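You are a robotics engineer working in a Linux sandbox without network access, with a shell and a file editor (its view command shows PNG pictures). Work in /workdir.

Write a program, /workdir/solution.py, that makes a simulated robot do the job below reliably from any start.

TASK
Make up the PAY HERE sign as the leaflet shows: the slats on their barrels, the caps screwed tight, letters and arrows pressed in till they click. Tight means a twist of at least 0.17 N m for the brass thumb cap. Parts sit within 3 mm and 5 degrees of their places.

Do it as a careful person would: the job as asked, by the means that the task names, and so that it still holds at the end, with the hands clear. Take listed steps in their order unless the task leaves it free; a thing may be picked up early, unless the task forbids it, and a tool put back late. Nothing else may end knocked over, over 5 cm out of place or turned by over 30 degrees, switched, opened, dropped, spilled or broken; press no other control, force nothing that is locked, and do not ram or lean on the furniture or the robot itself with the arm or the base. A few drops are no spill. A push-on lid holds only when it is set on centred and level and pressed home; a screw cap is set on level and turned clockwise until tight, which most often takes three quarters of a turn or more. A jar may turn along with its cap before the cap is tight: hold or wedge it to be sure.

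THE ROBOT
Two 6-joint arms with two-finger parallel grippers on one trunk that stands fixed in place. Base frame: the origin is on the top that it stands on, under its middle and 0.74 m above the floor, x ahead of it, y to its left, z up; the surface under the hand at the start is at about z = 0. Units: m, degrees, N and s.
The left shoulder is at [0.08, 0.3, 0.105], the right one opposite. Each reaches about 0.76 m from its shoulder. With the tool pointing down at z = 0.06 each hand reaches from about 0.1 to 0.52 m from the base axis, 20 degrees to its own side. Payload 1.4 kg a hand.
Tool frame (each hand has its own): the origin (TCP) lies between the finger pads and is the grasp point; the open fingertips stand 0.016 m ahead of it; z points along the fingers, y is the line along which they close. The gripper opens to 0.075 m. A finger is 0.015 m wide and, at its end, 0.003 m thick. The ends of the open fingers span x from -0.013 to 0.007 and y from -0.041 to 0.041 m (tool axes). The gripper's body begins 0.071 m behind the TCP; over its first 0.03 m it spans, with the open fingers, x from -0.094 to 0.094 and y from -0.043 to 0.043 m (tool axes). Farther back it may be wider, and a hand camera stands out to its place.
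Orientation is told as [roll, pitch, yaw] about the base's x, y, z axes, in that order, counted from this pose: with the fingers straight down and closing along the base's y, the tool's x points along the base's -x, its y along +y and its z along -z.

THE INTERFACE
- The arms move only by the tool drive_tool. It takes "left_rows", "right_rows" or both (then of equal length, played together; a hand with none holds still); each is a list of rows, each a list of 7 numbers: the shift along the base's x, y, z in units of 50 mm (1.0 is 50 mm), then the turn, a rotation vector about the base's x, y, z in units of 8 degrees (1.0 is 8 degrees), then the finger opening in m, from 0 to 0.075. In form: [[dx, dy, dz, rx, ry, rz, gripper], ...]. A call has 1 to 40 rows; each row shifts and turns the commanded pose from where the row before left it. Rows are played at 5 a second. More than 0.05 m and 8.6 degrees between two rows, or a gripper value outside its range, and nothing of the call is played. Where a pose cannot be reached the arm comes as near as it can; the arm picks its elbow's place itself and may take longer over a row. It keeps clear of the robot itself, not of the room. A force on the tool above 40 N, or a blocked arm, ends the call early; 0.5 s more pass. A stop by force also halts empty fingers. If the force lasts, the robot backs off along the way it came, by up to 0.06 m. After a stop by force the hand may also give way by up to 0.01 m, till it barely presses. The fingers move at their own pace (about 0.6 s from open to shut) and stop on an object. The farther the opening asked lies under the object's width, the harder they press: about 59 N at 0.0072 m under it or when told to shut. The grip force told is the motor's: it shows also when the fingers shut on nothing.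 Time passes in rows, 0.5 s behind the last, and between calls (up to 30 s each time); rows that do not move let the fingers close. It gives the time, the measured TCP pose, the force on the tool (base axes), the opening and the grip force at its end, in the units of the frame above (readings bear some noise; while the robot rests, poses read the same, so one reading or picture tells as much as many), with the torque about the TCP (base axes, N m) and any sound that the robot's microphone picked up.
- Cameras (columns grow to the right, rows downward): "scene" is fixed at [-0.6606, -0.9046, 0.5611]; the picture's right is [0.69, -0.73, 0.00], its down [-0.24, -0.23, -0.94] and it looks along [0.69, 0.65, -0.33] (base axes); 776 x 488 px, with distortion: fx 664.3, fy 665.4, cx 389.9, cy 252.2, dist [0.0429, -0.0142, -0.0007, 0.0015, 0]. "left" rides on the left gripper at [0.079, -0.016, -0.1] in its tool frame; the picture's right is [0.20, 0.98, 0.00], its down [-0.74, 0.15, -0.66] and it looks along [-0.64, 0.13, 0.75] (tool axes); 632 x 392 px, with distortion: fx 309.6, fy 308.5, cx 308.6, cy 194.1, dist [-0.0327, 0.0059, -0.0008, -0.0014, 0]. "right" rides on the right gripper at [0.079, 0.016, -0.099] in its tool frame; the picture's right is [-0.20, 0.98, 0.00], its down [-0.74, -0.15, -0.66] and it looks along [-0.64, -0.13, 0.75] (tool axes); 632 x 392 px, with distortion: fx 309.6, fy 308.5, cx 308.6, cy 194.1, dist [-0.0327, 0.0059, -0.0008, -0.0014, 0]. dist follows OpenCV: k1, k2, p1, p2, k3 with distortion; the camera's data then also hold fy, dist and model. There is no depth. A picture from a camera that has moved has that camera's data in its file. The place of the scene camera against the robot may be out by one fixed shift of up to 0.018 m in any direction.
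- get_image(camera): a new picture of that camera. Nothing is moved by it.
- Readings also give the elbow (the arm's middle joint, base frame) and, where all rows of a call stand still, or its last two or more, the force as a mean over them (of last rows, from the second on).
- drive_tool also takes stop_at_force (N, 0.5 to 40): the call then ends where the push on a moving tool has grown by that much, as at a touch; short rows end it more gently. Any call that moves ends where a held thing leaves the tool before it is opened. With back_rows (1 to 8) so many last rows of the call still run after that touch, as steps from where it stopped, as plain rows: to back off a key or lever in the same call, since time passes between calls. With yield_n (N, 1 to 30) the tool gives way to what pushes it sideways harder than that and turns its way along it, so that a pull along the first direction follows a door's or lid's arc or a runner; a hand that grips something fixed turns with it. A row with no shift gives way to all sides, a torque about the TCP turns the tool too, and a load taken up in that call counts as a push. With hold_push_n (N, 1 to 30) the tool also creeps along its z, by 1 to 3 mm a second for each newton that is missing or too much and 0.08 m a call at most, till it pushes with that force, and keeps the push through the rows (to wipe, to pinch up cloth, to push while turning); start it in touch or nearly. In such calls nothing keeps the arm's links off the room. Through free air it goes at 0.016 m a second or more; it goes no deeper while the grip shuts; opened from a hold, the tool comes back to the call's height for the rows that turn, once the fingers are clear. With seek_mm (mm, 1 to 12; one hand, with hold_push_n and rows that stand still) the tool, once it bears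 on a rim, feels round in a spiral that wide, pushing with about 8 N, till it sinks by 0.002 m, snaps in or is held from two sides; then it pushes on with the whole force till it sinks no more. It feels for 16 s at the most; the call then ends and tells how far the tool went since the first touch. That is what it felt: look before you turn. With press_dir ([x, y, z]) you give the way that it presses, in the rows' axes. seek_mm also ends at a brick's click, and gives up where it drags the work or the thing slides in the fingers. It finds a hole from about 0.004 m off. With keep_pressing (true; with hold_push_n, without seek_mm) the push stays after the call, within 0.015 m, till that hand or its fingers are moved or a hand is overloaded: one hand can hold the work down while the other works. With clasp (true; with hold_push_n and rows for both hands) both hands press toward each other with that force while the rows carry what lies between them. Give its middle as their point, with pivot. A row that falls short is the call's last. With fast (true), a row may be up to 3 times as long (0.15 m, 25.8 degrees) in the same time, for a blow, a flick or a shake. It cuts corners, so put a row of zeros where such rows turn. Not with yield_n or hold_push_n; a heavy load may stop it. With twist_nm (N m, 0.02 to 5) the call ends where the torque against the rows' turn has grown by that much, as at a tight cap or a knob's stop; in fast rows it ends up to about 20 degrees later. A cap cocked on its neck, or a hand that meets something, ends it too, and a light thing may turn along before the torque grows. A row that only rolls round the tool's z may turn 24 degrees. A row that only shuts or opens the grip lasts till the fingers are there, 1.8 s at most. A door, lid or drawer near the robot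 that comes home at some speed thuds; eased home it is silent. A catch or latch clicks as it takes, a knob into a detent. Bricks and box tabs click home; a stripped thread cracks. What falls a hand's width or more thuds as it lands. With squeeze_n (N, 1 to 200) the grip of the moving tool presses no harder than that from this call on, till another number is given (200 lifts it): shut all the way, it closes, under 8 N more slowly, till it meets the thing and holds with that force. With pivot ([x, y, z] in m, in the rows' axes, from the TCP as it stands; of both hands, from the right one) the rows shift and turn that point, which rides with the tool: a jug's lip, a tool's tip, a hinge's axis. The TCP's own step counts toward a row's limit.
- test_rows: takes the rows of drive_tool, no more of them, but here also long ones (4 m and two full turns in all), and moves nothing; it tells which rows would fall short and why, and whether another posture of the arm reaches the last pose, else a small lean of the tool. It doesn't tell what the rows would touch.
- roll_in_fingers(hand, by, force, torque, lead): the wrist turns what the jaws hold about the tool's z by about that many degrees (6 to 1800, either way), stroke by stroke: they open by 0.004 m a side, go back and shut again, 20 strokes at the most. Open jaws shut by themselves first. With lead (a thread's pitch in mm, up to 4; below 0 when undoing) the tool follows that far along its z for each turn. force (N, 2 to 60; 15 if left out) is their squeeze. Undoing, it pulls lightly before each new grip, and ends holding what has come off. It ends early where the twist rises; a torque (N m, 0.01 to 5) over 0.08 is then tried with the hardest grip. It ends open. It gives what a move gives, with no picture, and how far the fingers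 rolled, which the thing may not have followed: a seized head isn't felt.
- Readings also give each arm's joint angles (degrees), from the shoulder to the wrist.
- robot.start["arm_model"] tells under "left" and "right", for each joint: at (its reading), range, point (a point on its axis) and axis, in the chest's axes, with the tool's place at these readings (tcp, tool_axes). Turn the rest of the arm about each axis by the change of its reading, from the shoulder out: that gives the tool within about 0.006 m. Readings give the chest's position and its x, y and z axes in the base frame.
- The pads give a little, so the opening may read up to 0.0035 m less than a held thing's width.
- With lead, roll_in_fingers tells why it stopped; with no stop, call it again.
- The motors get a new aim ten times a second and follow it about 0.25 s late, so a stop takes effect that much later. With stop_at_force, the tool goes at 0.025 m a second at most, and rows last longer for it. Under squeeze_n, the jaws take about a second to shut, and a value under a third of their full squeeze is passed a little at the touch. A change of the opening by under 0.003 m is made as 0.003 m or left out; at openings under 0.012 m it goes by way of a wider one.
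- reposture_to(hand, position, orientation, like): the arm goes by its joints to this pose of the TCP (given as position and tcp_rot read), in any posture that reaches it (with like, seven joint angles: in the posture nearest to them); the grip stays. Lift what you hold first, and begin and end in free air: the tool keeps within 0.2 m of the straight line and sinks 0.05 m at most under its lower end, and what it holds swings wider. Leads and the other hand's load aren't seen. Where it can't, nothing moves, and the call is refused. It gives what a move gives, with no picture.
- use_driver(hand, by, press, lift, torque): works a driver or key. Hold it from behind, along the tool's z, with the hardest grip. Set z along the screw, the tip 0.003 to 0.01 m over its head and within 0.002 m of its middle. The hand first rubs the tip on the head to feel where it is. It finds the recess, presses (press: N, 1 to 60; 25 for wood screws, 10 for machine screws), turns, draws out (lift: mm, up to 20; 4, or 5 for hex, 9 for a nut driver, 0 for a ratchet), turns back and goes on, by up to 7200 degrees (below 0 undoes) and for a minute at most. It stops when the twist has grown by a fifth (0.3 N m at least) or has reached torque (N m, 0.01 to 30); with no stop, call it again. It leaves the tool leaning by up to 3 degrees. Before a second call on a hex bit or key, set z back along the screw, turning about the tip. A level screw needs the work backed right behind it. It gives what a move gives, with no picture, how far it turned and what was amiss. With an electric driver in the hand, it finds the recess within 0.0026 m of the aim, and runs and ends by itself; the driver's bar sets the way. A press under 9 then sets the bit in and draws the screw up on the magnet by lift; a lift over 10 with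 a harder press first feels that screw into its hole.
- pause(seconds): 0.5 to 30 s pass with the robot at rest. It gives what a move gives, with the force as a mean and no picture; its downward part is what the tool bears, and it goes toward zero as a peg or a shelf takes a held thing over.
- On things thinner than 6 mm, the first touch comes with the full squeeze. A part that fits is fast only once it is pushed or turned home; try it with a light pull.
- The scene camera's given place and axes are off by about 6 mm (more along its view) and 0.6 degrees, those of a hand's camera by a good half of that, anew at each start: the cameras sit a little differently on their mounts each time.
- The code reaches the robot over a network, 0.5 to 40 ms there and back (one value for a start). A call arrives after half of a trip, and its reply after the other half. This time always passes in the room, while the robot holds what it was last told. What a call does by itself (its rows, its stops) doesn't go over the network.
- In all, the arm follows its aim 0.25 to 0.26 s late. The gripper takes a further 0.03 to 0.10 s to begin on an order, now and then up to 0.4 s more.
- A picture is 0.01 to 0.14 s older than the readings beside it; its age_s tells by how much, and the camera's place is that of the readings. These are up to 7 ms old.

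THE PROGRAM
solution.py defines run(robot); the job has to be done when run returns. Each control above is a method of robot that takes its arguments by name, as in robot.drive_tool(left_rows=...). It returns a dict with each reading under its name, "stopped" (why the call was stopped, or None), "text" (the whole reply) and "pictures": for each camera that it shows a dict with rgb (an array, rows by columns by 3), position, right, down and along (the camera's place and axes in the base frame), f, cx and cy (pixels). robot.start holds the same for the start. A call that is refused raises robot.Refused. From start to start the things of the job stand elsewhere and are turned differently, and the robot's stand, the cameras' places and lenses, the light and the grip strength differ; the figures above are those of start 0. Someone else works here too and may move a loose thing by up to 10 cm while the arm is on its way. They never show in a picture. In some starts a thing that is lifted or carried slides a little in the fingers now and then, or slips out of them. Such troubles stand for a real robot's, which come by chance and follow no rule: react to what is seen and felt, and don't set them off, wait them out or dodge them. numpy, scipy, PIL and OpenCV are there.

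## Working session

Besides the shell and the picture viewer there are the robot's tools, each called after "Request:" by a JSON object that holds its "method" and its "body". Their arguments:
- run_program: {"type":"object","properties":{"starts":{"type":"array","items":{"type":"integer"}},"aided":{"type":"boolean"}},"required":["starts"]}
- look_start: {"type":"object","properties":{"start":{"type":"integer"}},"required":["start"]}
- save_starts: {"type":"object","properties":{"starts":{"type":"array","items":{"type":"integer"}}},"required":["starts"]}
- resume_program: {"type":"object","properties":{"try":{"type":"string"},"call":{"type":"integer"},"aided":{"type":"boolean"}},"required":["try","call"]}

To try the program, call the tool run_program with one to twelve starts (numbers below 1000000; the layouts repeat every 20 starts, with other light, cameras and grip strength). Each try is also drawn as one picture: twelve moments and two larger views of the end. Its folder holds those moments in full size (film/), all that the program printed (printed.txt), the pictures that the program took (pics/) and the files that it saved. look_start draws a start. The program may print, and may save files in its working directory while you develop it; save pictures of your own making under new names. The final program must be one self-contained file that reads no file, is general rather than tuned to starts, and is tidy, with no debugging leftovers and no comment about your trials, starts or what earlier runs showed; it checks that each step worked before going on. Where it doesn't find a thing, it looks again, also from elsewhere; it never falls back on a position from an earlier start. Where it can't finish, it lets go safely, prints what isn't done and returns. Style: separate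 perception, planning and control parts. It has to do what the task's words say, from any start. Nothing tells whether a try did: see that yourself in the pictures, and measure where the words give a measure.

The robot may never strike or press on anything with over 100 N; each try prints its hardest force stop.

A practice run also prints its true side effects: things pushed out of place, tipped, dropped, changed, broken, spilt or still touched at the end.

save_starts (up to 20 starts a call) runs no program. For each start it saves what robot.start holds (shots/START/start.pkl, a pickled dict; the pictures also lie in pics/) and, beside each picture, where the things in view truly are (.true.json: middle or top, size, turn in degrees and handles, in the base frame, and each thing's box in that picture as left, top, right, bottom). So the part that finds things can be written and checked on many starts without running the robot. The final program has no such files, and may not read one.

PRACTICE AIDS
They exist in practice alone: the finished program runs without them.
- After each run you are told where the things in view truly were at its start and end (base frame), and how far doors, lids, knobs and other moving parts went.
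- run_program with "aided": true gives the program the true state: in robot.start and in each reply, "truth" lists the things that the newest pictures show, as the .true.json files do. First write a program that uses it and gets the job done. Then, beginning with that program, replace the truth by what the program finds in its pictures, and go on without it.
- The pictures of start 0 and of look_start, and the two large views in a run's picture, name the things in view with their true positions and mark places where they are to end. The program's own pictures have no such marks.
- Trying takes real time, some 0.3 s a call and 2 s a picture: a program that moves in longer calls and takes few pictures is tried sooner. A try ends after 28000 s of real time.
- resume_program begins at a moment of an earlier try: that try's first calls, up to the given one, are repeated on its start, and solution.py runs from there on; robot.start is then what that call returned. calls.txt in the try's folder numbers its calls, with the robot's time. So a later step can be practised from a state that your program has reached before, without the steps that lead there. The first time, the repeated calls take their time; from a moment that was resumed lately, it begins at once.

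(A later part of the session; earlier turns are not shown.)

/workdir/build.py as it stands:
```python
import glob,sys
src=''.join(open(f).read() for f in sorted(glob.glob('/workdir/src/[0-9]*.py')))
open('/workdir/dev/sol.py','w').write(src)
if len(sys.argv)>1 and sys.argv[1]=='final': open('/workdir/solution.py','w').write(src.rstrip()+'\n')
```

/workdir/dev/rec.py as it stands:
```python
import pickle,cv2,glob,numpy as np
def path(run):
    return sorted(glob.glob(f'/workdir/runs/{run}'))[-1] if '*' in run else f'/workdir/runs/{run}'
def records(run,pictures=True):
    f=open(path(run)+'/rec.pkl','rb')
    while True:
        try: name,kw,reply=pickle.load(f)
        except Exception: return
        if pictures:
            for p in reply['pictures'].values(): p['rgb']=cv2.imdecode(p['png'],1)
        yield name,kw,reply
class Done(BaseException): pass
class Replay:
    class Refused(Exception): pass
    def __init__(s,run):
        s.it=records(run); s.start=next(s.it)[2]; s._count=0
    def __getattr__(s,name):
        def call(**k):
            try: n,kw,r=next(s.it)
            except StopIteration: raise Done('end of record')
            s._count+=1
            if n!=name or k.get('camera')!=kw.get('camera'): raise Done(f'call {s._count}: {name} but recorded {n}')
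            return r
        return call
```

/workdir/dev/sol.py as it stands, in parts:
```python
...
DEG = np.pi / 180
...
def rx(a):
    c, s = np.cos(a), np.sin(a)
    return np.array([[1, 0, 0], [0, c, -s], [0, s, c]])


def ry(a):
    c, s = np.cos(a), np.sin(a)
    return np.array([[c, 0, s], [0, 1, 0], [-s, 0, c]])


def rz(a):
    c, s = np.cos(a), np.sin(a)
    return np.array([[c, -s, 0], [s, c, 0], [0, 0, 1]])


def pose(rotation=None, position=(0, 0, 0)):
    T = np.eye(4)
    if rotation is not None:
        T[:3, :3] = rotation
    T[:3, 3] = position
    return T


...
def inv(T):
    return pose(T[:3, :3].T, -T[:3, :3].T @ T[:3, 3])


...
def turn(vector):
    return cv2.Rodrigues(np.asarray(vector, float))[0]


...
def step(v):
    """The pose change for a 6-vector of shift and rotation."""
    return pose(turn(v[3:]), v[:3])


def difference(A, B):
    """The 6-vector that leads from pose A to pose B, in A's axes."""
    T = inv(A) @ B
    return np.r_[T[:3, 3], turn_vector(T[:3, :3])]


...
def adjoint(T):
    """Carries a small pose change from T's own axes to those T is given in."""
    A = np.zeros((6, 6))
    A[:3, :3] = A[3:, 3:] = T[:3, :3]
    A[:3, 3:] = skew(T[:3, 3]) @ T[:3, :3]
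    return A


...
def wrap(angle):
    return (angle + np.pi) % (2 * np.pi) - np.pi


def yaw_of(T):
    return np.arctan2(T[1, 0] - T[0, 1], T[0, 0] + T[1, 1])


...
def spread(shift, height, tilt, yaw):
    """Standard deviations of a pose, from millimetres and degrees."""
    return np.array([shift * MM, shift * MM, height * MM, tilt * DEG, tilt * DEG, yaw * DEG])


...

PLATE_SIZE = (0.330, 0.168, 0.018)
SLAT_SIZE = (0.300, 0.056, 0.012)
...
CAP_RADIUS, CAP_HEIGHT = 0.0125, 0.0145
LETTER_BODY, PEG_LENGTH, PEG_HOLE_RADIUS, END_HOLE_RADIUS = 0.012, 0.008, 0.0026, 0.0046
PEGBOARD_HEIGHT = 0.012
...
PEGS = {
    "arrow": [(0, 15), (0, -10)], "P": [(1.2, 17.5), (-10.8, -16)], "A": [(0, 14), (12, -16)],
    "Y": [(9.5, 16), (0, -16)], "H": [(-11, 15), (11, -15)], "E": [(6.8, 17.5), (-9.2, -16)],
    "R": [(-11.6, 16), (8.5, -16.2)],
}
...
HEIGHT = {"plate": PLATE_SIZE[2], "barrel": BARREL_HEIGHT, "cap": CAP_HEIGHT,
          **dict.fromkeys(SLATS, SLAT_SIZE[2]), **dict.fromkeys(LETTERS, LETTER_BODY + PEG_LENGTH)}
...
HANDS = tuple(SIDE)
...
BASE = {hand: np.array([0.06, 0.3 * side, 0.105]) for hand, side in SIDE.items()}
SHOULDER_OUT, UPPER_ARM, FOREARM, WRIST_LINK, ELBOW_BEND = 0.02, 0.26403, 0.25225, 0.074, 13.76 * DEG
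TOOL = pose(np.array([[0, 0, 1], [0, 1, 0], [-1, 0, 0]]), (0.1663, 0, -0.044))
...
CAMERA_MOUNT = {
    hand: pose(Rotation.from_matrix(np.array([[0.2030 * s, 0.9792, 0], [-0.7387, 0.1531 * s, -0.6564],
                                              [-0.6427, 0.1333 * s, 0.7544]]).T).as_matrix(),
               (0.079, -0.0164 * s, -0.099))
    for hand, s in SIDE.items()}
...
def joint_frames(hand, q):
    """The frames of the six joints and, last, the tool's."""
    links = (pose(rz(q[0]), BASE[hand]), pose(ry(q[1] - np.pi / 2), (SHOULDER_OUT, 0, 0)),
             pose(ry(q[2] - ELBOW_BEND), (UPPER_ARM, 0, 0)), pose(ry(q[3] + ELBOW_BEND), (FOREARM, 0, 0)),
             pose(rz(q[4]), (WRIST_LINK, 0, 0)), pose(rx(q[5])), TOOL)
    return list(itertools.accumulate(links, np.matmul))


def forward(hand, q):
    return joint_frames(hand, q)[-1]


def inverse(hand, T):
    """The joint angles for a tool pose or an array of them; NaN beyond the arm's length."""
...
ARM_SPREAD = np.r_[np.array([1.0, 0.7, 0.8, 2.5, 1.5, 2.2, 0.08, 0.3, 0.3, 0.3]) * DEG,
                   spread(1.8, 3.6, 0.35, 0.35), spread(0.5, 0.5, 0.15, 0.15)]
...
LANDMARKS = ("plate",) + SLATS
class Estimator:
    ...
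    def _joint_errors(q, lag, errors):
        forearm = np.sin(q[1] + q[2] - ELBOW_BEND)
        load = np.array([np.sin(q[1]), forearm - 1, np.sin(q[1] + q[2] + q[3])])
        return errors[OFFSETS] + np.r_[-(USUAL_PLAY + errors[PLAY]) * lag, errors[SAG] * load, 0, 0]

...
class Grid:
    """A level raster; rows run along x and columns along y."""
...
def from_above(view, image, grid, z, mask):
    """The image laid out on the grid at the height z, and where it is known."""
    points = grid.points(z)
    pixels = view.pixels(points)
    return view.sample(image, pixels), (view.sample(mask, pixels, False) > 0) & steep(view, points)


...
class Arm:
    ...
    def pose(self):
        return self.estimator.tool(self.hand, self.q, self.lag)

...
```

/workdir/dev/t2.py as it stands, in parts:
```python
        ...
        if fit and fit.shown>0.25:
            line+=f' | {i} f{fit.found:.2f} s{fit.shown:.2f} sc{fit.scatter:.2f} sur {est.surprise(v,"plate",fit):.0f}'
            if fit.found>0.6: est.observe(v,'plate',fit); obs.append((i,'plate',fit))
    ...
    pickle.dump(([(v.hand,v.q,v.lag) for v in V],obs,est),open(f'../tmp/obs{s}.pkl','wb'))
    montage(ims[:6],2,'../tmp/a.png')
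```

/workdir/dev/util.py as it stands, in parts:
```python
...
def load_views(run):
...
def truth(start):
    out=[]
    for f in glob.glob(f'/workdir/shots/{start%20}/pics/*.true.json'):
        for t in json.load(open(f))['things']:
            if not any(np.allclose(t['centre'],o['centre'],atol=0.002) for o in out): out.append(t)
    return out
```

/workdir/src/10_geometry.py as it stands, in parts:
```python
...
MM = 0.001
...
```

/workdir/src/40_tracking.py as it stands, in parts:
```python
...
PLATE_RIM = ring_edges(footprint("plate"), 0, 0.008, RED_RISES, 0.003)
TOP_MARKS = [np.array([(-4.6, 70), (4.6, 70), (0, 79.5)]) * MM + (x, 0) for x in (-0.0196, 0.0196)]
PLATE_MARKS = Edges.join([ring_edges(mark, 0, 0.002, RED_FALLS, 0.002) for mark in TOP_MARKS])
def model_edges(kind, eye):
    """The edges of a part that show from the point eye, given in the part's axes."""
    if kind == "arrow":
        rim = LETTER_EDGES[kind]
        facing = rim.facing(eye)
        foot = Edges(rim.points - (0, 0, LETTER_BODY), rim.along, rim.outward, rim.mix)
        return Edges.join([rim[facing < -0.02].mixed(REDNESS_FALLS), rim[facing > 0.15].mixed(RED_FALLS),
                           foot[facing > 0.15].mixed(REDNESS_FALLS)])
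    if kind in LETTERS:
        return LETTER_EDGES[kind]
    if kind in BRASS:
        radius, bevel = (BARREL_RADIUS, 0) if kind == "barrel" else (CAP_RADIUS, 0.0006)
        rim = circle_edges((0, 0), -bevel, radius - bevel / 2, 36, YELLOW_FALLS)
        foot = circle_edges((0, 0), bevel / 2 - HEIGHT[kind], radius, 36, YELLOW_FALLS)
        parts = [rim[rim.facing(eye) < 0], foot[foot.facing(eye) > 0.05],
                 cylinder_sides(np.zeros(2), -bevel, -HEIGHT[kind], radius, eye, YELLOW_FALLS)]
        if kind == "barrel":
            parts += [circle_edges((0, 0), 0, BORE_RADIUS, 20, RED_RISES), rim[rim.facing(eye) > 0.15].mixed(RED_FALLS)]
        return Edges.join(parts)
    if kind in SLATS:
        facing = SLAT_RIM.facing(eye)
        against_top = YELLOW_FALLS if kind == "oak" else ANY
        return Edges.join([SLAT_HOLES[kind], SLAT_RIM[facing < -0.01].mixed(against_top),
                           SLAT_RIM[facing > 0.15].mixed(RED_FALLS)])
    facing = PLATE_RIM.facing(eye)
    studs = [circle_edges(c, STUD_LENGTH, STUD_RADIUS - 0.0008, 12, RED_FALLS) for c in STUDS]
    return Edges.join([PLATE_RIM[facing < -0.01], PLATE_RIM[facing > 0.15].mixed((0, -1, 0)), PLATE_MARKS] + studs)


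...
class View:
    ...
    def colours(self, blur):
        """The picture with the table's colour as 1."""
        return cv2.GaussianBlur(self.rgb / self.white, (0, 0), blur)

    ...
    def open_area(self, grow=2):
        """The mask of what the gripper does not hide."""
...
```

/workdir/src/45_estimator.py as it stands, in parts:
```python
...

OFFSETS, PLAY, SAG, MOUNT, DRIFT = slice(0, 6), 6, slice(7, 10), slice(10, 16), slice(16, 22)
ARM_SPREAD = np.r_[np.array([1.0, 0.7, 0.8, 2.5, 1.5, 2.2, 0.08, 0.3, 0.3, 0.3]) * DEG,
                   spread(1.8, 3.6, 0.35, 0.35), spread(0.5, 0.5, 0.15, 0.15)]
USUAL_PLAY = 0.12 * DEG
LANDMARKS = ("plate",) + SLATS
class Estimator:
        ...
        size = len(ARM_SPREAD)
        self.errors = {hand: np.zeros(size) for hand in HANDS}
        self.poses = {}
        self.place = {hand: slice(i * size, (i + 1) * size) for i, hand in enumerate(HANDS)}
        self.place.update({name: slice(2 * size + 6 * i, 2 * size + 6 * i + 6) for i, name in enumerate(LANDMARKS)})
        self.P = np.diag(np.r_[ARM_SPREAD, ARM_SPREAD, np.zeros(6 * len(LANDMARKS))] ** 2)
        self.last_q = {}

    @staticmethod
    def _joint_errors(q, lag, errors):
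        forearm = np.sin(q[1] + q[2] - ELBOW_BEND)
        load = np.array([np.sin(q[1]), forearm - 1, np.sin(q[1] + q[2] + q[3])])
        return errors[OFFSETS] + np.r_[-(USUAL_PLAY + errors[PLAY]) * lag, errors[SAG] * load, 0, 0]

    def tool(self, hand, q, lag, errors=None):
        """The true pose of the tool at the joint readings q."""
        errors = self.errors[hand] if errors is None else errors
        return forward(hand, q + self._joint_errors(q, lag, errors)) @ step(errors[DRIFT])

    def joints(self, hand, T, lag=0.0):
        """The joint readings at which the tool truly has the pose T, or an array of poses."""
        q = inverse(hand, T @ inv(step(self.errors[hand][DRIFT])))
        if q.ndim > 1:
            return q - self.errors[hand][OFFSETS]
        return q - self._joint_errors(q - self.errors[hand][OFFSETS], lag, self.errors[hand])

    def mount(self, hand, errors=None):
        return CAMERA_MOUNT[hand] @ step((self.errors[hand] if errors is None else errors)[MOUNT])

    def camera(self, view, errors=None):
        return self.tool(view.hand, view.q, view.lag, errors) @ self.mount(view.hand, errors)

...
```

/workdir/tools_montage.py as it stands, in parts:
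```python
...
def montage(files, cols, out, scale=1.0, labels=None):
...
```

```bash
cd /workdir; python3 - <<'E'
s=open('src/20_parts.py').read()
s=s.replace('(0.330, 0.168, 0.018)','(0.330, 0.170, 0.018)').replace('0.012, 0.008, 0.0026, 0.0046','0.012, 0.008, 0.0023, 0.0043')
s=s.replace('"P": [(1.2, 17.5), (-10.8, -16)]','"P": [(1.1, 17.5), (-10.9, -16)]').replace('"Y": [(9.5, 16)','"Y": [(9.6, 16)').replace('(8.5, -16.2)','(8.7, -16.4)').replace('[(-11.6, 16)','[(-11.5, 16)')
open('src/20_parts.py','w').write(s)
s=open('src/40_tracking.py').read()
s=s.replace('[(-4.6, 70), (4.6, 70), (0, 79.5)]','[(-5.3, 71.8), (5.3, 71.8), (0, 82.8)]')
s=s.replace('SLAT_RIM[facing > 0.15]','SLAT_RIM[facing > 0.45]').replace('PLATE_RIM[facing > 0.15]','PLATE_RIM[facing > 0.45]').replace('STUD_RADIUS - 0.0008','STUD_RADIUS - 0.0009')
open('src/40_tracking.py','w').write(s)
E
python3 build.py; cd dev; python3 t2.py "range(10)" > /dev/null; python3 modelfit.py | sed 's/h[0-9]*[xy] [^;]*; //g'; cat > batch.py <<'E'
from util import *
import pickle
from scipy.optimize import least_squares
import sol
def fk(hand,q,x):
    links=(pose(None,BASE[hand]+x[:3])@pose(turn([x[3],x[4],0]))@pose(rz(q[0])),pose(ry(q[1]-np.pi/2),(SHOULDER_OUT+x[5],x[6],0))@pose(rx(x[12])),
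      pose(ry(q[2]-ELBOW_BEND),(UPPER_ARM+x[7],0,0)),pose(ry(q[3]+ELBOW_BEND),(FOREARM+x[8],0,0))@pose(rz(x[13])),pose(rz(q[4]),(WRIST_LINK+x[9],0,x[10])),pose(rx(q[5]))@pose(ry(x[11])),TOOL)
    return functools.reduce(np.matmul,links)
def solve(s,extra,use_truth=True,verbose=False,drift=(0.5,0.15)):
    V,obs,est=pickle.load(open(f'../tmp/obs{s}.pkl','rb')); T={t['name'].split()[0]:t for t in truth(s) if 'slat' in t['name']}
    sig=np.r_[ARM_SPREAD[:16],extra+1e-9]; n=len(sig); D=np.diag(spread(drift[0],drift[0],drift[1],drift[1])**2)
    groups={}
    for i,k,f in obs:
        if k: groups.setdefault(i,[]).append((k,f))
    W={}
    for i,g in groups.items():
        A=np.vstack([f.weight@adjoint(inv(f.X))@adjoint(inv(CAMERA_MOUNT[V[i][0]])) for k,f in g]); W[i]=np.linalg.inv(np.linalg.cholesky(A@D@A.T+np.eye(len(A))))
    def res(x,split=False):
        th={h:x[j*n:(j+1)*n]*sig for j,h in enumerate(HANDS)}; L={k:est.poses[k]@step(x[2*n+6*j:2*n+6*j+6]*1e-3) for j,k in enumerate(LANDMARKS)}
        r=[x[:2*n]]; rv=[]
        M={h:CAMERA_MOUNT[h]@step(th[h][10:16]) for h in HANDS}
        for k in L:
            r.append([(L[k][2,3]-HEIGHT[k])/1e-4,L[k][2,0]/5e-4,L[k][2,1]/5e-4])
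            if use_truth and k in T: r.append([*(L[k][:2,3]-T[k]['centre'][:2])/4e-4,wrap(yaw_of(L[k])-T[k]['yaw']*DEG)/(0.3*DEG)])
        for i,k,f in obs:
            if not k: r.append((f.weight@difference(f.X,inv(M[V[i][0]]))+f.misfit)/3)
        for i,g in groups.items():
            h,q,lag=V[i]; C=inv(fk(h,q+Estimator._joint_errors(q,lag,th[h]),th[h][16:])@M[h])
            rv.append(W[i]@np.concatenate([f.weight@difference(f.X,C@L[k])+f.misfit for k,f in g]))
        return (r,rv,th,L) if split else np.concatenate(r+rv)
    x=np.zeros(2*n+18)
    for j,h in enumerate(HANDS): x[j*n:j*n+16]=est.errors[h][:16]/sig[:16]
    for it in range(3):
        r=res(x); J=np.array([(res(x+e*1e-4)-r)/1e-4 for e in np.eye(len(x))]).T; x=x-np.linalg.lstsq(J,r,rcond=None)[0]
    r,rv,th,L=res(x,True); rv=np.concatenate(rv); tot=res(x)
    print(s,f'chi2 {tot@tot:.0f} views {rv@rv:.0f}/{len(rv)} prior {r[0]@r[0]:.0f}','err',np.concatenate([(L[k][:2,3]-T[k]['centre'][:2])*1000 for k in T]).round(1))
    if verbose:
        for h in HANDS: print('   ',th[h][:10]/DEG,th[h][10:13]*1000,th[h][13:16]/DEG,'|',(th[h][16:]*SC)[extra>0])
SC=np.array([1e3,1e3,1e3,1/DEG,1/DEG]+[1e3]*6+[1/DEG]*3)
if __name__=='__main__':
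    for s in (0,4,8):
        solve(s,np.zeros(14),False); solve(s,np.zeros(14),True,True); solve(s,np.array([3,3,3,.5,.5,2,2,2,2,2,2,.5,.5,.5])/SC,True,True)
E
python3 batch.py
```

```text
oak r peg -0.13±0.01; r end 0.01±0.01; hole z 0.19±0.04; facing -0.08±0.06
walnut r peg 0.08±0.01; r end -0.08±0.01; hole z 0.55±0.04; facing -0.56±0.05
plate len -0.41±0.03; wid -0.13±0.02; rim dy -0.48±0.02; rim dx -0.10±0.02; facing 0.43±0.08; stud y -0.02±0.01; stud z 0.16±0.03; stud r -0.00±0.01; mark x -0.02±0.01; mark y -0.06±0.68; mark base 0.01±0.68; mark side 0.03±0.29
0 chi2 614 views 550/168 prior 17 err [ 5.4  4.8 10.9  4.2]
0 chi2 1231 views 815/168 prior 19 err [3.4 1.7 5.9 1.6]
    [ 0.75 -0.54  0.75 -1.73 -1.85  1.93 -0.01 -0.15  0.    0.13] [ 0.42  1.63 -0.11] [-0.11 -0.1   0.09] | []
    [ 0.04 -0.69  0.95 -2.72  1.1   0.19 -0.03  0.34  0.03  0.34] [-1.13  2.36 -1.42] [-0.49  0.14 -0.46] | []
0 chi2 261 views 209/168 prior 35 err [ 0.  -0.   0.2  0. ]
    [ 0.36  0.05  0.14 -1.24 -1.79  2.19  0.   -0.06 -0.    0.16] [-0.12  1.45  0.81] [-0.17  0.17 -0.16] | [-3.09  2.14 -1.89  0.15 -0.96 -0.36 -0.75 -0.94  0.08  0.21  0.41 -0.05  0.08 -0.26]
    [-0.22  0.71  0.03 -2.59  1.11 -0.02 -0.01  0.17  0.    0.2 ] [-0.75  2.06 -0.36] [-0.52 -0.05 -0.29] | [-10.11  -3.06  -1.29  -0.02  -0.92  -0.55   0.63   0.34  -0.21   0.09   0.76   0.05  -0.07   0.17]
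4 chi2 616 views 559/150 prior 21 err [-24.7   4.9 -11.4   2.1]
4 chi2 3176 views 1696/150 prior 21 err [-13.2   1.5  -6.6  -0.3]
    [ 1.07  1.25 -1.02  4.73 -0.7   0.96  0.08 -0.17 -0.01  0.21] [-0.57  2.1   1.33] [-0.33 -0.24  0.19] | []
    [ 0.23  0.05  0.47  1.04 -0.47  1.69 -0.02  0.07 -0.    0.03] [-1.81  0.65  4.51] [-0.42 -0.07 -0.08] | []
4 chi2 355 views 255/150 prior 83 err [-0.3  0.3 -0.1 -0.3]
    [-0.12  0.54  0.56  4.49 -0.65  0.78 -0.03 -0.07 -0.    0.2 ] [-0.62  2.25 -2.37] [-0.6  -0.26 -0.01] | [21.2   2.81 -2.11 -0.5  -0.5  -0.43  0.49 -0.62 -0.38  0.14  0.03 -0.09 -0.06 -0.03]
    [ 0.07  0.93  0.4   1.13 -0.53  2.23 -0.01  0.04  0.    0.11] [-1.89  0.5   5.6 ] [-0.45 -0.02 -0.04] | [ 3.94 -3.   -1.09  0.44 -1.14  0.25  1.53 -0.23  0.99  0.22  1.36  0.09 -0.04  0.06]
8 chi2 282 views 253/156 prior 10 err [13.   3.7 14.3  3.3]
8 chi2 1517 views 819/156 prior 28 err [6.6 1.6 7.1 1.3]
    [-0.7  -1.02  1.21 -3.44  1.21  0.45 -0.01 -0.03  0.    0.06] [ 2.2   0.5  -3.93] [-0.37 -0.13 -0.09] | []
    [ 0.42 -0.91  1.54 -4.    0.56  2.05 -0.11 -0.02  0.    0.08] [-1.21 -1.94 -0.6 ] [-0.18  0.53 -0.41] | []
8 chi2 267 views 202/156 prior 48 err [ 0.3  0.2  0.1 -0.1]
    [-0.34 -0.14 -0.2  -2.76  1.03  0.84 -0.03 -0.   -0.    0.12] [ 1.87  0.62 -1.48] [-0.16  0.02 -0.14] | [-11.49  -0.69  -1.11   0.01  -0.36  -0.48  -0.1   -0.37   0.03  -0.04   0.41  -0.08  -0.02   0.11]
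    [ 0.1   0.2  -0.02 -3.25  0.52  1.64 -0.04  0.04  0.    0.11] [-0.6  -1.85  2.81] [ 0.07  0.22 -0.16] | [-13.68  -3.23  -0.72   0.13  -0.48  -0.34   0.29   0.11   0.5    0.44   0.87  -0.08   0.07   0.08]
```

```bash
cd /workdir/dev; cat > b2.py <<'E'
from batch import *
for s in eval(sys.argv[1]):
    solve(s,np.array([15,15,5,1,1,0,0,0,0,0,0,0,0,0])/SC,True,True)
E
python3 b2.py "range(5)" > ../tmp/o1 & python3 b2.py "range(5,10)" > ../tmp/o2; wait; cat ../tmp/o1 ../tmp/o2
```

```text
0 chi2 247 views 214/168 prior 16 err [-0.  -0.   0.1  0. ]
    [ 0.3   0.07  0.05 -1.2  -2.08  1.79 -0.   -0.04 -0.    0.14] [0.34 1.38 0.91] [-0.2  -0.05  0.01] | [-3.37  2.03 -3.45  0.18 -0.99]
    [-0.18  0.75 -0.14 -2.42  1.29  0.32 -0.02  0.14  0.    0.24] [-1.12  2.1  -0.33] [-0.48  0.14 -0.43] | [-10.33  -2.91  -1.77  -0.01  -0.96]
1 chi2 241 views 209/144 prior 15 err [-0.1  0.1  0.1 -0.1]
    [ 0.07  0.59  0.08  1.43 -1.05 -0.5   0.    0.12  0.    0.22] [ 0.08 -0.93 -1.41] [-0.15 -0.09  0.08] | [ 6.1   2.73 -2.89  0.12 -0.84]
    [ 1.12  0.47  0.37  1.16 -3.69  1.22  0.01  0.01  0.    0.1 ] [-1.01 -1.09 -0.74] [-0.05  0.07 -0.19] | [ 6.81  2.2  -1.52 -0.3  -0.85]
2 chi2 199 views 167/144 prior 17 err [-0.1  0.1  0.1 -0.1]
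    [ 0.01  0.85 -0.13  0.42 -0.02 -2.54 -0.06  0.09  0.    0.29] [ 0.6   2.11 -2.31] [-0.13 -0.36  0.07] | [ 0.76  1.02 -3.93  0.04 -1.3 ]
    [ 0.27 -0.26 -0.08 -3.37  0.08 -0.23 -0.01 -0.01 -0.    0.01] [ 0.06  1.34 -6.06] [ 0.08  0.08 -0.17] | [-14.39  -0.96  -2.11  -0.46  -0.63]
3 chi2 220 views 195/174 prior 12 err [ 0.   0.1 -0.  -0.1]
    [-0.5   0.2   0.21  0.85  1.14 -0.37  0.01 -0.02 -0.    0.11] [1.45 0.96 2.1 ] [-0.14 -0.01 -0.2 ] | [ 5.38 -0.54 -1.9   0.24 -0.66]
    [ 0.59  0.37  0.32  1.19 -1.24 -1.64 -0.02  0.26  0.    0.18] [-2.03 -0.56 -2.57] [-0.07  0.43 -0.06] | [ 7.32  1.45 -2.56  0.18 -0.72]
4 chi2 304 views 258/150 prior 28 err [-0.1  0.3  0.1 -0.3]
    [-0.11  0.34  0.57  4.67 -0.67  0.94 -0.02 -0.02  0.    0.15] [-0.78  2.14 -2.29] [-0.67 -0.18 -0.07] | [21.53  2.88 -3.86 -0.5  -0.5 ]
    [ 0.22  1.49 -0.05  1.05 -0.32  2.6  -0.01  0.03 -0.    0.21] [-2.18  0.54  5.49] [-0.42  0.12 -0.15] | [ 4.23 -2.76 -1.49  0.39 -1.27]
5 chi2 234 views 201/150 prior 16 err [ 0.1  0.2 -0.1 -0.2]
    [-0.03  0.45 -0.12 -0.74 -0.33 -1.6  -0.06  0.11  0.    0.15] [1.26 0.08 1.95] [-0.18 -0.2  -0.3 ] | [-2.77  1.28 -2.26  0.1  -0.72]
    [-0.35  0.55  0.16  1.16  1.13  3.91  0.01 -0.02 -0.    0.16] [-1.4   2.47 -1.74] [-0.09  0.54 -0.2 ] | [ 5.81 -4.41 -1.11 -0.13 -0.77]
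6 chi2 211 views 176/162 prior 21 err [ 0.   0.1 -0.  -0.1]
    [ 0.36  0.74  0.02  0.56 -1.86  1.92 -0.02 -0.   -0.    0.11] [-1.27  0.75 -4.36] [-0.14  0.09  0.05] | [ 1.92  0.37 -3.43  0.24 -1.35]
    [ 0.11  0.4  -0.01 -2.07  0.57  1.22 -0.03  0.17  0.01  0.05] [-2.71 -1.61 -5.09] [ 0.38  0.6  -0.09] | [-8.57 -3.17 -1.54  0.05 -0.55]
7 chi2 212 views 166/138 prior 33 err [ 0.1 -0.  -0.1  0. ]
    [ 0.15  0.61 -0.18  0.7  -1.05  0.15 -0.05  0.09  0.    0.2 ] [ 0.92  0.44 -3.65] [ 0.08 -0.2   0.07] | [ 1.53  1.04 -2.42  0.16 -0.81]
    [-0.    0.3   0.81  4.2  -0.16 -1.58 -0.06  0.07  0.    0.02] [-4.47  2.51 -8.34] [-0.46  0.76 -0.19] | [19.01  0.63 -3.26 -0.17 -0.74]
8 chi2 231 views 202/156 prior 13 err [ 0.   0.2 -0.  -0.2]
    [-0.3  -0.11 -0.23 -2.8   1.15  0.88 -0.02  0.01  0.    0.08] [ 1.86  0.55 -1.4 ] [-0.2   0.03 -0.14] | [-12.25  -0.83  -1.41   0.02  -0.34]
    [ 0.22  0.46 -0.08 -3.48  0.61  1.77 -0.03  0.07  0.    0.08] [-0.76 -1.94  2.79] [ 0.02  0.3  -0.22] | [-14.14  -3.31  -0.29   0.13  -0.47]
9 chi2 297 views 262/156 prior 16 err [-0.1  0.   0.1 -0. ]
    [ 0.06  0.35  0.15 -0.35 -0.98 -2.04 -0.01  0.03  0.    0.13] [-0.34 -0.86  2.85] [-0.27 -0.1  -0.25] | [-1.37  3.56 -1.29  0.12 -0.62]
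    [-0.08  0.4   0.28  1.69  0.98  0.22 -0.01 -0.01 -0.    0.14] [-1.64  2.61 -5.6 ] [ 0.32  0.33 -0.31] | [ 7.88 -1.59 -2.54 -0.46 -0.96]
```

```bash
cd /workdir/dev; cat > b3.py <<'E'
import batch
from batch import *
def fk(hand,q,x):
    q=q.copy(); F=joint_frames(hand,q); 
    g5=F[4][2,1]; q[4]+=x[8]*g5+x[9]*np.tanh(g5/0.05); q[5]+=x[10]*F[5][2,1]
    g4=np.cos(q[1]+q[2]+q[3]-np.pi/2)*np.cos(q[4]); q[3]+=x[11]*np.tanh(g4/0.05)
    T=forward(hand,q); B=pose(None,BASE[hand]); T=B@pose(turn([x[3],x[4],0]),x[:3])@inv(B)@T
    T[:3,:3]=turn(x[5:8])@T[:3,:3]
    return T
batch.fk=fk; SC=batch.SC=np.array([1e3]*3+[1/DEG]*9)
for s in eval(sys.argv[1]):
    solve(s,np.array([15,15,5,1,1,1,1,1,0,0,0,0])/SC,True,True)
    solve(s,np.array([15,15,5,1,1,0,0,0,.5,.5,.5,.5])/SC,True,True)
E
python3 b3.py "[0,4]" > ../tmp/o1 & python3 b3.py "[6,9]" > ../tmp/o2; wait; cat ../tmp/o1 ../tmp/o2 | sed 's/\] \[.*|/] |/'
```

```text
0 chi2 237 views 206/168 prior 15 err [-0.  -0.   0.1  0. ]
    [ 0.15  0.18  0.05 -1.25 -2.03  1.99  0.01 -0.05 -0.    0.07] | [-3.75  2.7  -1.1   0.26 -0.59 -0.13 -0.41  0.34]
    [-0.22  0.74 -0.27 -2.28  1.31  0.37 -0.02  0.09  0.    0.22] | [-10.56  -2.8   -1.57  -0.03  -0.81  -0.02  -0.18   0.12]
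0 chi2 235 views 201/168 prior 17 err [-0.  -0.   0.1  0. ]
    [ 0.28  0.07  0.08 -1.13 -2.1   1.67 -0.   -0.03  0.    0.02] | [-3.15  1.95 -2.72  0.12 -1.07  0.02 -0.17 -0.19  0.11]
    [-0.19  0.77  0.2  -2.65  1.29  0.4  -0.02  0.16  0.    0.02] | [-10.33  -2.77   0.33   0.02  -1.     0.14  -0.14  -0.28   0.17]
4 chi2 299 views 254/150 prior 28 err [-0.1  0.3  0.1 -0.3]
    [-0.09  0.33  0.49  4.77 -0.64  0.86 -0.02 -0.08  0.    0.14] | [21.41  2.9  -3.68 -0.42 -0.4  -0.13 -0.1  -0.06]
    [ 0.23  1.58 -0.15  1.12 -0.26  2.55 -0.02  0.01 -0.    0.17] | [ 3.47 -3.12  0.64  0.28 -0.75  0.09 -0.63  0.04]
4 chi2 293 views 249/150 prior 29 err [-0.1  0.3  0.1 -0.3]
    [-0.11  0.33  0.54  4.81 -0.68  0.95 -0.03 -0.01  0.    0.11] | [21.76  2.84 -3.61 -0.52 -0.55 -0.09 -0.13  0.09  0.09]
    [ 0.25  1.54  0.15  1.18 -0.3   2.6  -0.01  0.07  0.    0.04] | [ 4.43 -2.73 -0.25  0.46 -1.36 -0.07 -0.04  0.01  0.39]
6 chi2 206 views 173/162 prior 19 err [ 0.   0.1 -0.  -0.1]
    [ 0.28  0.76 -0.03  0.59 -1.78  1.98 -0.02 -0.02 -0.    0.08] | [ 1.6   0.91 -1.82  0.45 -1.08 -0.3  -0.24  0.18]
    [ 0.06  0.39 -0.08 -1.98  0.6   1.25 -0.03  0.15  0.01  0.05] | [-8.65 -3.   -1.79  0.07 -0.53 -0.07 -0.03  0.13]
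6 chi2 202 views 168/162 prior 21 err [ 0.   0.1 -0.  -0.1]
    [ 0.35  0.76  0.05  0.7  -1.87  1.83 -0.02  0.01 -0.    0.02] | [ 2.04  0.3  -2.28  0.2  -1.41 -0.08 -0.09 -0.02  0.19]
    [ 0.11  0.39  0.04 -2.06  0.59  1.24 -0.04  0.17  0.01 -0.01] | [-8.37 -3.1  -1.03  0.07 -0.6   0.12 -0.24 -0.22  0.03]
9 chi2 291 views 258/156 prior 14 err [-0.1  0.   0.1 -0. ]
    [ 0.04  0.38  0.02 -0.2  -0.96 -2.06 -0.01 -0.05  0.    0.09] | [-1.67  3.66 -0.66  0.17 -0.37 -0.07 -0.3   0.05]
    [-0.23  0.44  0.22  1.74  1.03  0.25 -0.01 -0.04 -0.    0.11] | [ 6.93 -1.56 -0.8  -0.64 -0.68  0.18 -0.36  0.24]
9 chi2 281 views 248/156 prior 17 err [-0.1  0.   0.1 -0. ]
    [ 0.05  0.33  0.31 -0.41 -0.99 -2.09 -0.02  0.05 -0.    0.01] | [-1.17  3.5   0.02  0.11 -0.68 -0.   -0.2  -0.04  0.1 ]
    [-0.07  0.52  0.37  2.01  1.01  0.24 -0.    0.01 -0.    0.03] | [ 8.5  -1.04 -2.31 -0.21 -1.21 -0.21 -0.12  0.03  0.32]
```

```bash
cd /workdir; python3 - <<'E'
s=open('src/45_estimator.py').read()
s=s.replace('''OFFSETS, PLAY, SAG, MOUNT, DRIFT = slice(0, 6), 6, slice(7, 10), slice(10, 16), slice(16, 22)
ARM_SPREAD = np.r_[np.array([1.0, 0.7, 0.8, 2.5, 1.5, 2.2, 0.08, 0.3, 0.3, 0.3]) * DEG,
                   spread(1.8, 3.6, 0.35, 0.35), spread(0.5, 0.5, 0.15, 0.15)]
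''','''OFFSETS, PLAY, SAG, MOUNT, STAND, DRIFT = slice(0, 6), 6, slice(7, 10), slice(10, 16), slice(16, 22), slice(22, 28)
ARM_SPREAD = np.r_[np.array([0.6, 0.7, 0.5, 2.5, 1.5, 2.2, 0.06, 0.2, 0.1, 0.3]) * DEG, spread(1.8, 3.6, 0.35, 0.35),
                   np.array([10, 3, 2.5]) * MM, np.array([0.4, 1.0, 0.1]) * DEG, spread(0.5, 0.5, 0.15, 0.15)]
''')
s=s.replace('''    def tool(self, hand, q, lag, errors=None):''','''    @staticmethod
    def _stand(hand, errors):
        return pose(None, BASE[hand]) @ step(errors[STAND]) @ pose(None, -BASE[hand])

    def tool(self, hand, q, lag, errors=None):''')
s=s.replace("return forward(hand, q + self._joint_errors(q, lag, errors)) @ step(errors[DRIFT])","return self._stand(hand, errors) @ forward(hand, q + self._joint_errors(q, lag, errors)) @ step(errors[DRIFT])")
a=s.index("        q = inverse(hand, T @ inv(step"); b=s.index("    def mount(")
s=s[:a]+'''        errors = self.errors[hand]
        q = inverse(hand, inv(self._stand(hand, errors)) @ T @ inv(step(errors[DRIFT])))
        return q - (errors[OFFSETS] if q.ndim > 1 else self._joint_errors(q - errors[OFFSETS], lag, errors))

'''+s[b:]
open('src/45_estimator.py','w').write(s)
E
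python3 build.py; cd dev
python3 - <<'E'
s=open('t2.py').read()
s=s.replace("    montage(ims[:6],2,'../tmp/a.png')","    pickle.dump([(v.camera,v.mount,v.white) for v in V],open(f'../tmp/cams{s}.pkl','wb'))")
s=s.replace("f{fit.found:.2f} s{fit.shown:.2f} sc{fit.scatter:.2f} sur ","f{fit.found:.2f} ")
open('t2.py','w').write(s)
E
python3 t2.py "range(10)" | grep '|'; cat >> util.py <<'E'
def cal_views(s):
    import pickle
    V=load_views(f'007_start{s}')
    for v,(c,m,w) in zip(V,pickle.load(open(f'/workdir/tmp/cams{s}.pkl','rb'))): v.camera,v.mount,v.white=c,m,w
    return V,pickle.load(open(f'/workdir/tmp/obs{s}.pkl','rb'))[2]
E
cat > t3.py <<'E'
from util import *
G=Grid(np.array([-0.1,-0.75]),(420,800),0.002); ims=[]
for s in eval(sys.argv[1]):
    V,est=cal_views(s); acc=np.zeros(G.shape+(3,)); W=np.zeros(G.shape)+1e-9
    for v in V:
        c,k=from_above(v,v.colours(0.6),G,0,v.open_area(6)); w=k*(v.camera[2,3]>0.25); acc+=c*w[...,None]; W+=w
    ims.append(np.clip(acc/W[...,None]*150,0,255).astype(np.uint8)[::-1,::-1,::-1])
montage(ims,2,'../tmp/a.png',labels=list(eval(sys.argv[1])))
E
python3 t3.py "range(8)"
```

```text
0  | 2 f1.00 3 | 3 f0.97 7 | 4 f0.96 21 | 5 f0.78 4 | 6 f0.77 6 | 13 f1.00 3 | 14 f0.99 4 | 15 f0.99 13 | 16 f1.00 18 | 17 f0.80 6 | 18 f0.91 4 | 19 f0.98 4
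1  | 0 f1.00 9 | 1 f1.00 10 | 2 f1.00 4 | 3 f1.00 14 | 5 f0.98 12 | 6 f0.99 0 | 7 f1.00 4 | 15 f0.92 15 | 16 f0.98 17 | 17 f0.77 4 | 18 f1.00 1
2  | 0 f1.00 5 | 1 f1.00 14 | 2 f1.00 2 | 3 f0.99 18 | 5 f0.84 20 | 6 f0.99 1 | 7 f1.00 4 | 15 f1.00 8 | 16 f0.85 13 | 17 f0.80 2 | 18 f0.93 2
3  | 3 f1.00 3 | 4 f1.00 19 | 5 f0.82 3 | 6 f0.95 12 | 12 f1.00 4 | 13 f1.00 6 | 14 f1.00 4 | 15 f1.00 2 | 16 f1.00 9 | 17 f0.75 13 | 18 f1.00 2 | 19 f1.00 9
4  | 0 f0.98 15 | 1 f0.91 7 | 2 f1.00 4 | 3 f1.00 9 | 5 f0.97 3 | 6 f0.98 7 | 7 f1.00 1 | 8 f1.00 10 | 11 f1.00 11 | 16 f1.00 24 | 17 f0.92 16 | 18 f1.00 8
5  | 0 f1.00 8 | 1 f1.00 14 | 2 f1.00 3 | 3 f1.00 16 | 5 f0.89 12 | 6 f0.99 1 | 7 f1.00 5 | 15 f1.00 17 | 16 f0.92 13 | 17 f0.81 4 | 18 f0.97 2
6  | 2 f1.00 5 | 3 f0.99 7 | 4 f0.95 20 | 5 f0.54 16 | 6 f0.91 12 | 13 f1.00 2 | 14 f1.00 2 | 15 f0.99 6 | 16 f1.00 11 | 17 f0.87 4 | 18 f0.93 5 | 19 f1.00 2
7  | 0 f1.00 2 | 1 f1.00 6 | 2 f1.00 2 | 3 f1.00 15 | 5 f0.98 11 | 6 f0.99 1 | 7 f1.00 3 | 15 f0.99 9 | 16 f0.97 22 | 17 f0.57 8 | 18 f1.00 6
8  | 2 f1.00 2 | 3 f1.00 6 | 4 f0.98 16 | 5 f0.51 58 | 6 f0.99 10 | 13 f1.00 3 | 14 f1.00 2 | 15 f0.99 7 | 16 f1.00 12 | 17 f0.85 2 | 18 f0.92 5 | 19 f1.00 2
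9  | 0 f0.99 5 | 1 f0.98 11 | 2 f1.00 4 | 3 f1.00 9 | 5 f0.96 8 | 6 f1.00 8 | 7 f1.00 6 | 8 f1.00 10 | 11 f1.00 11 | 16 f1.00 28 | 17 f0.87 2 | 18 f1.00 7
```

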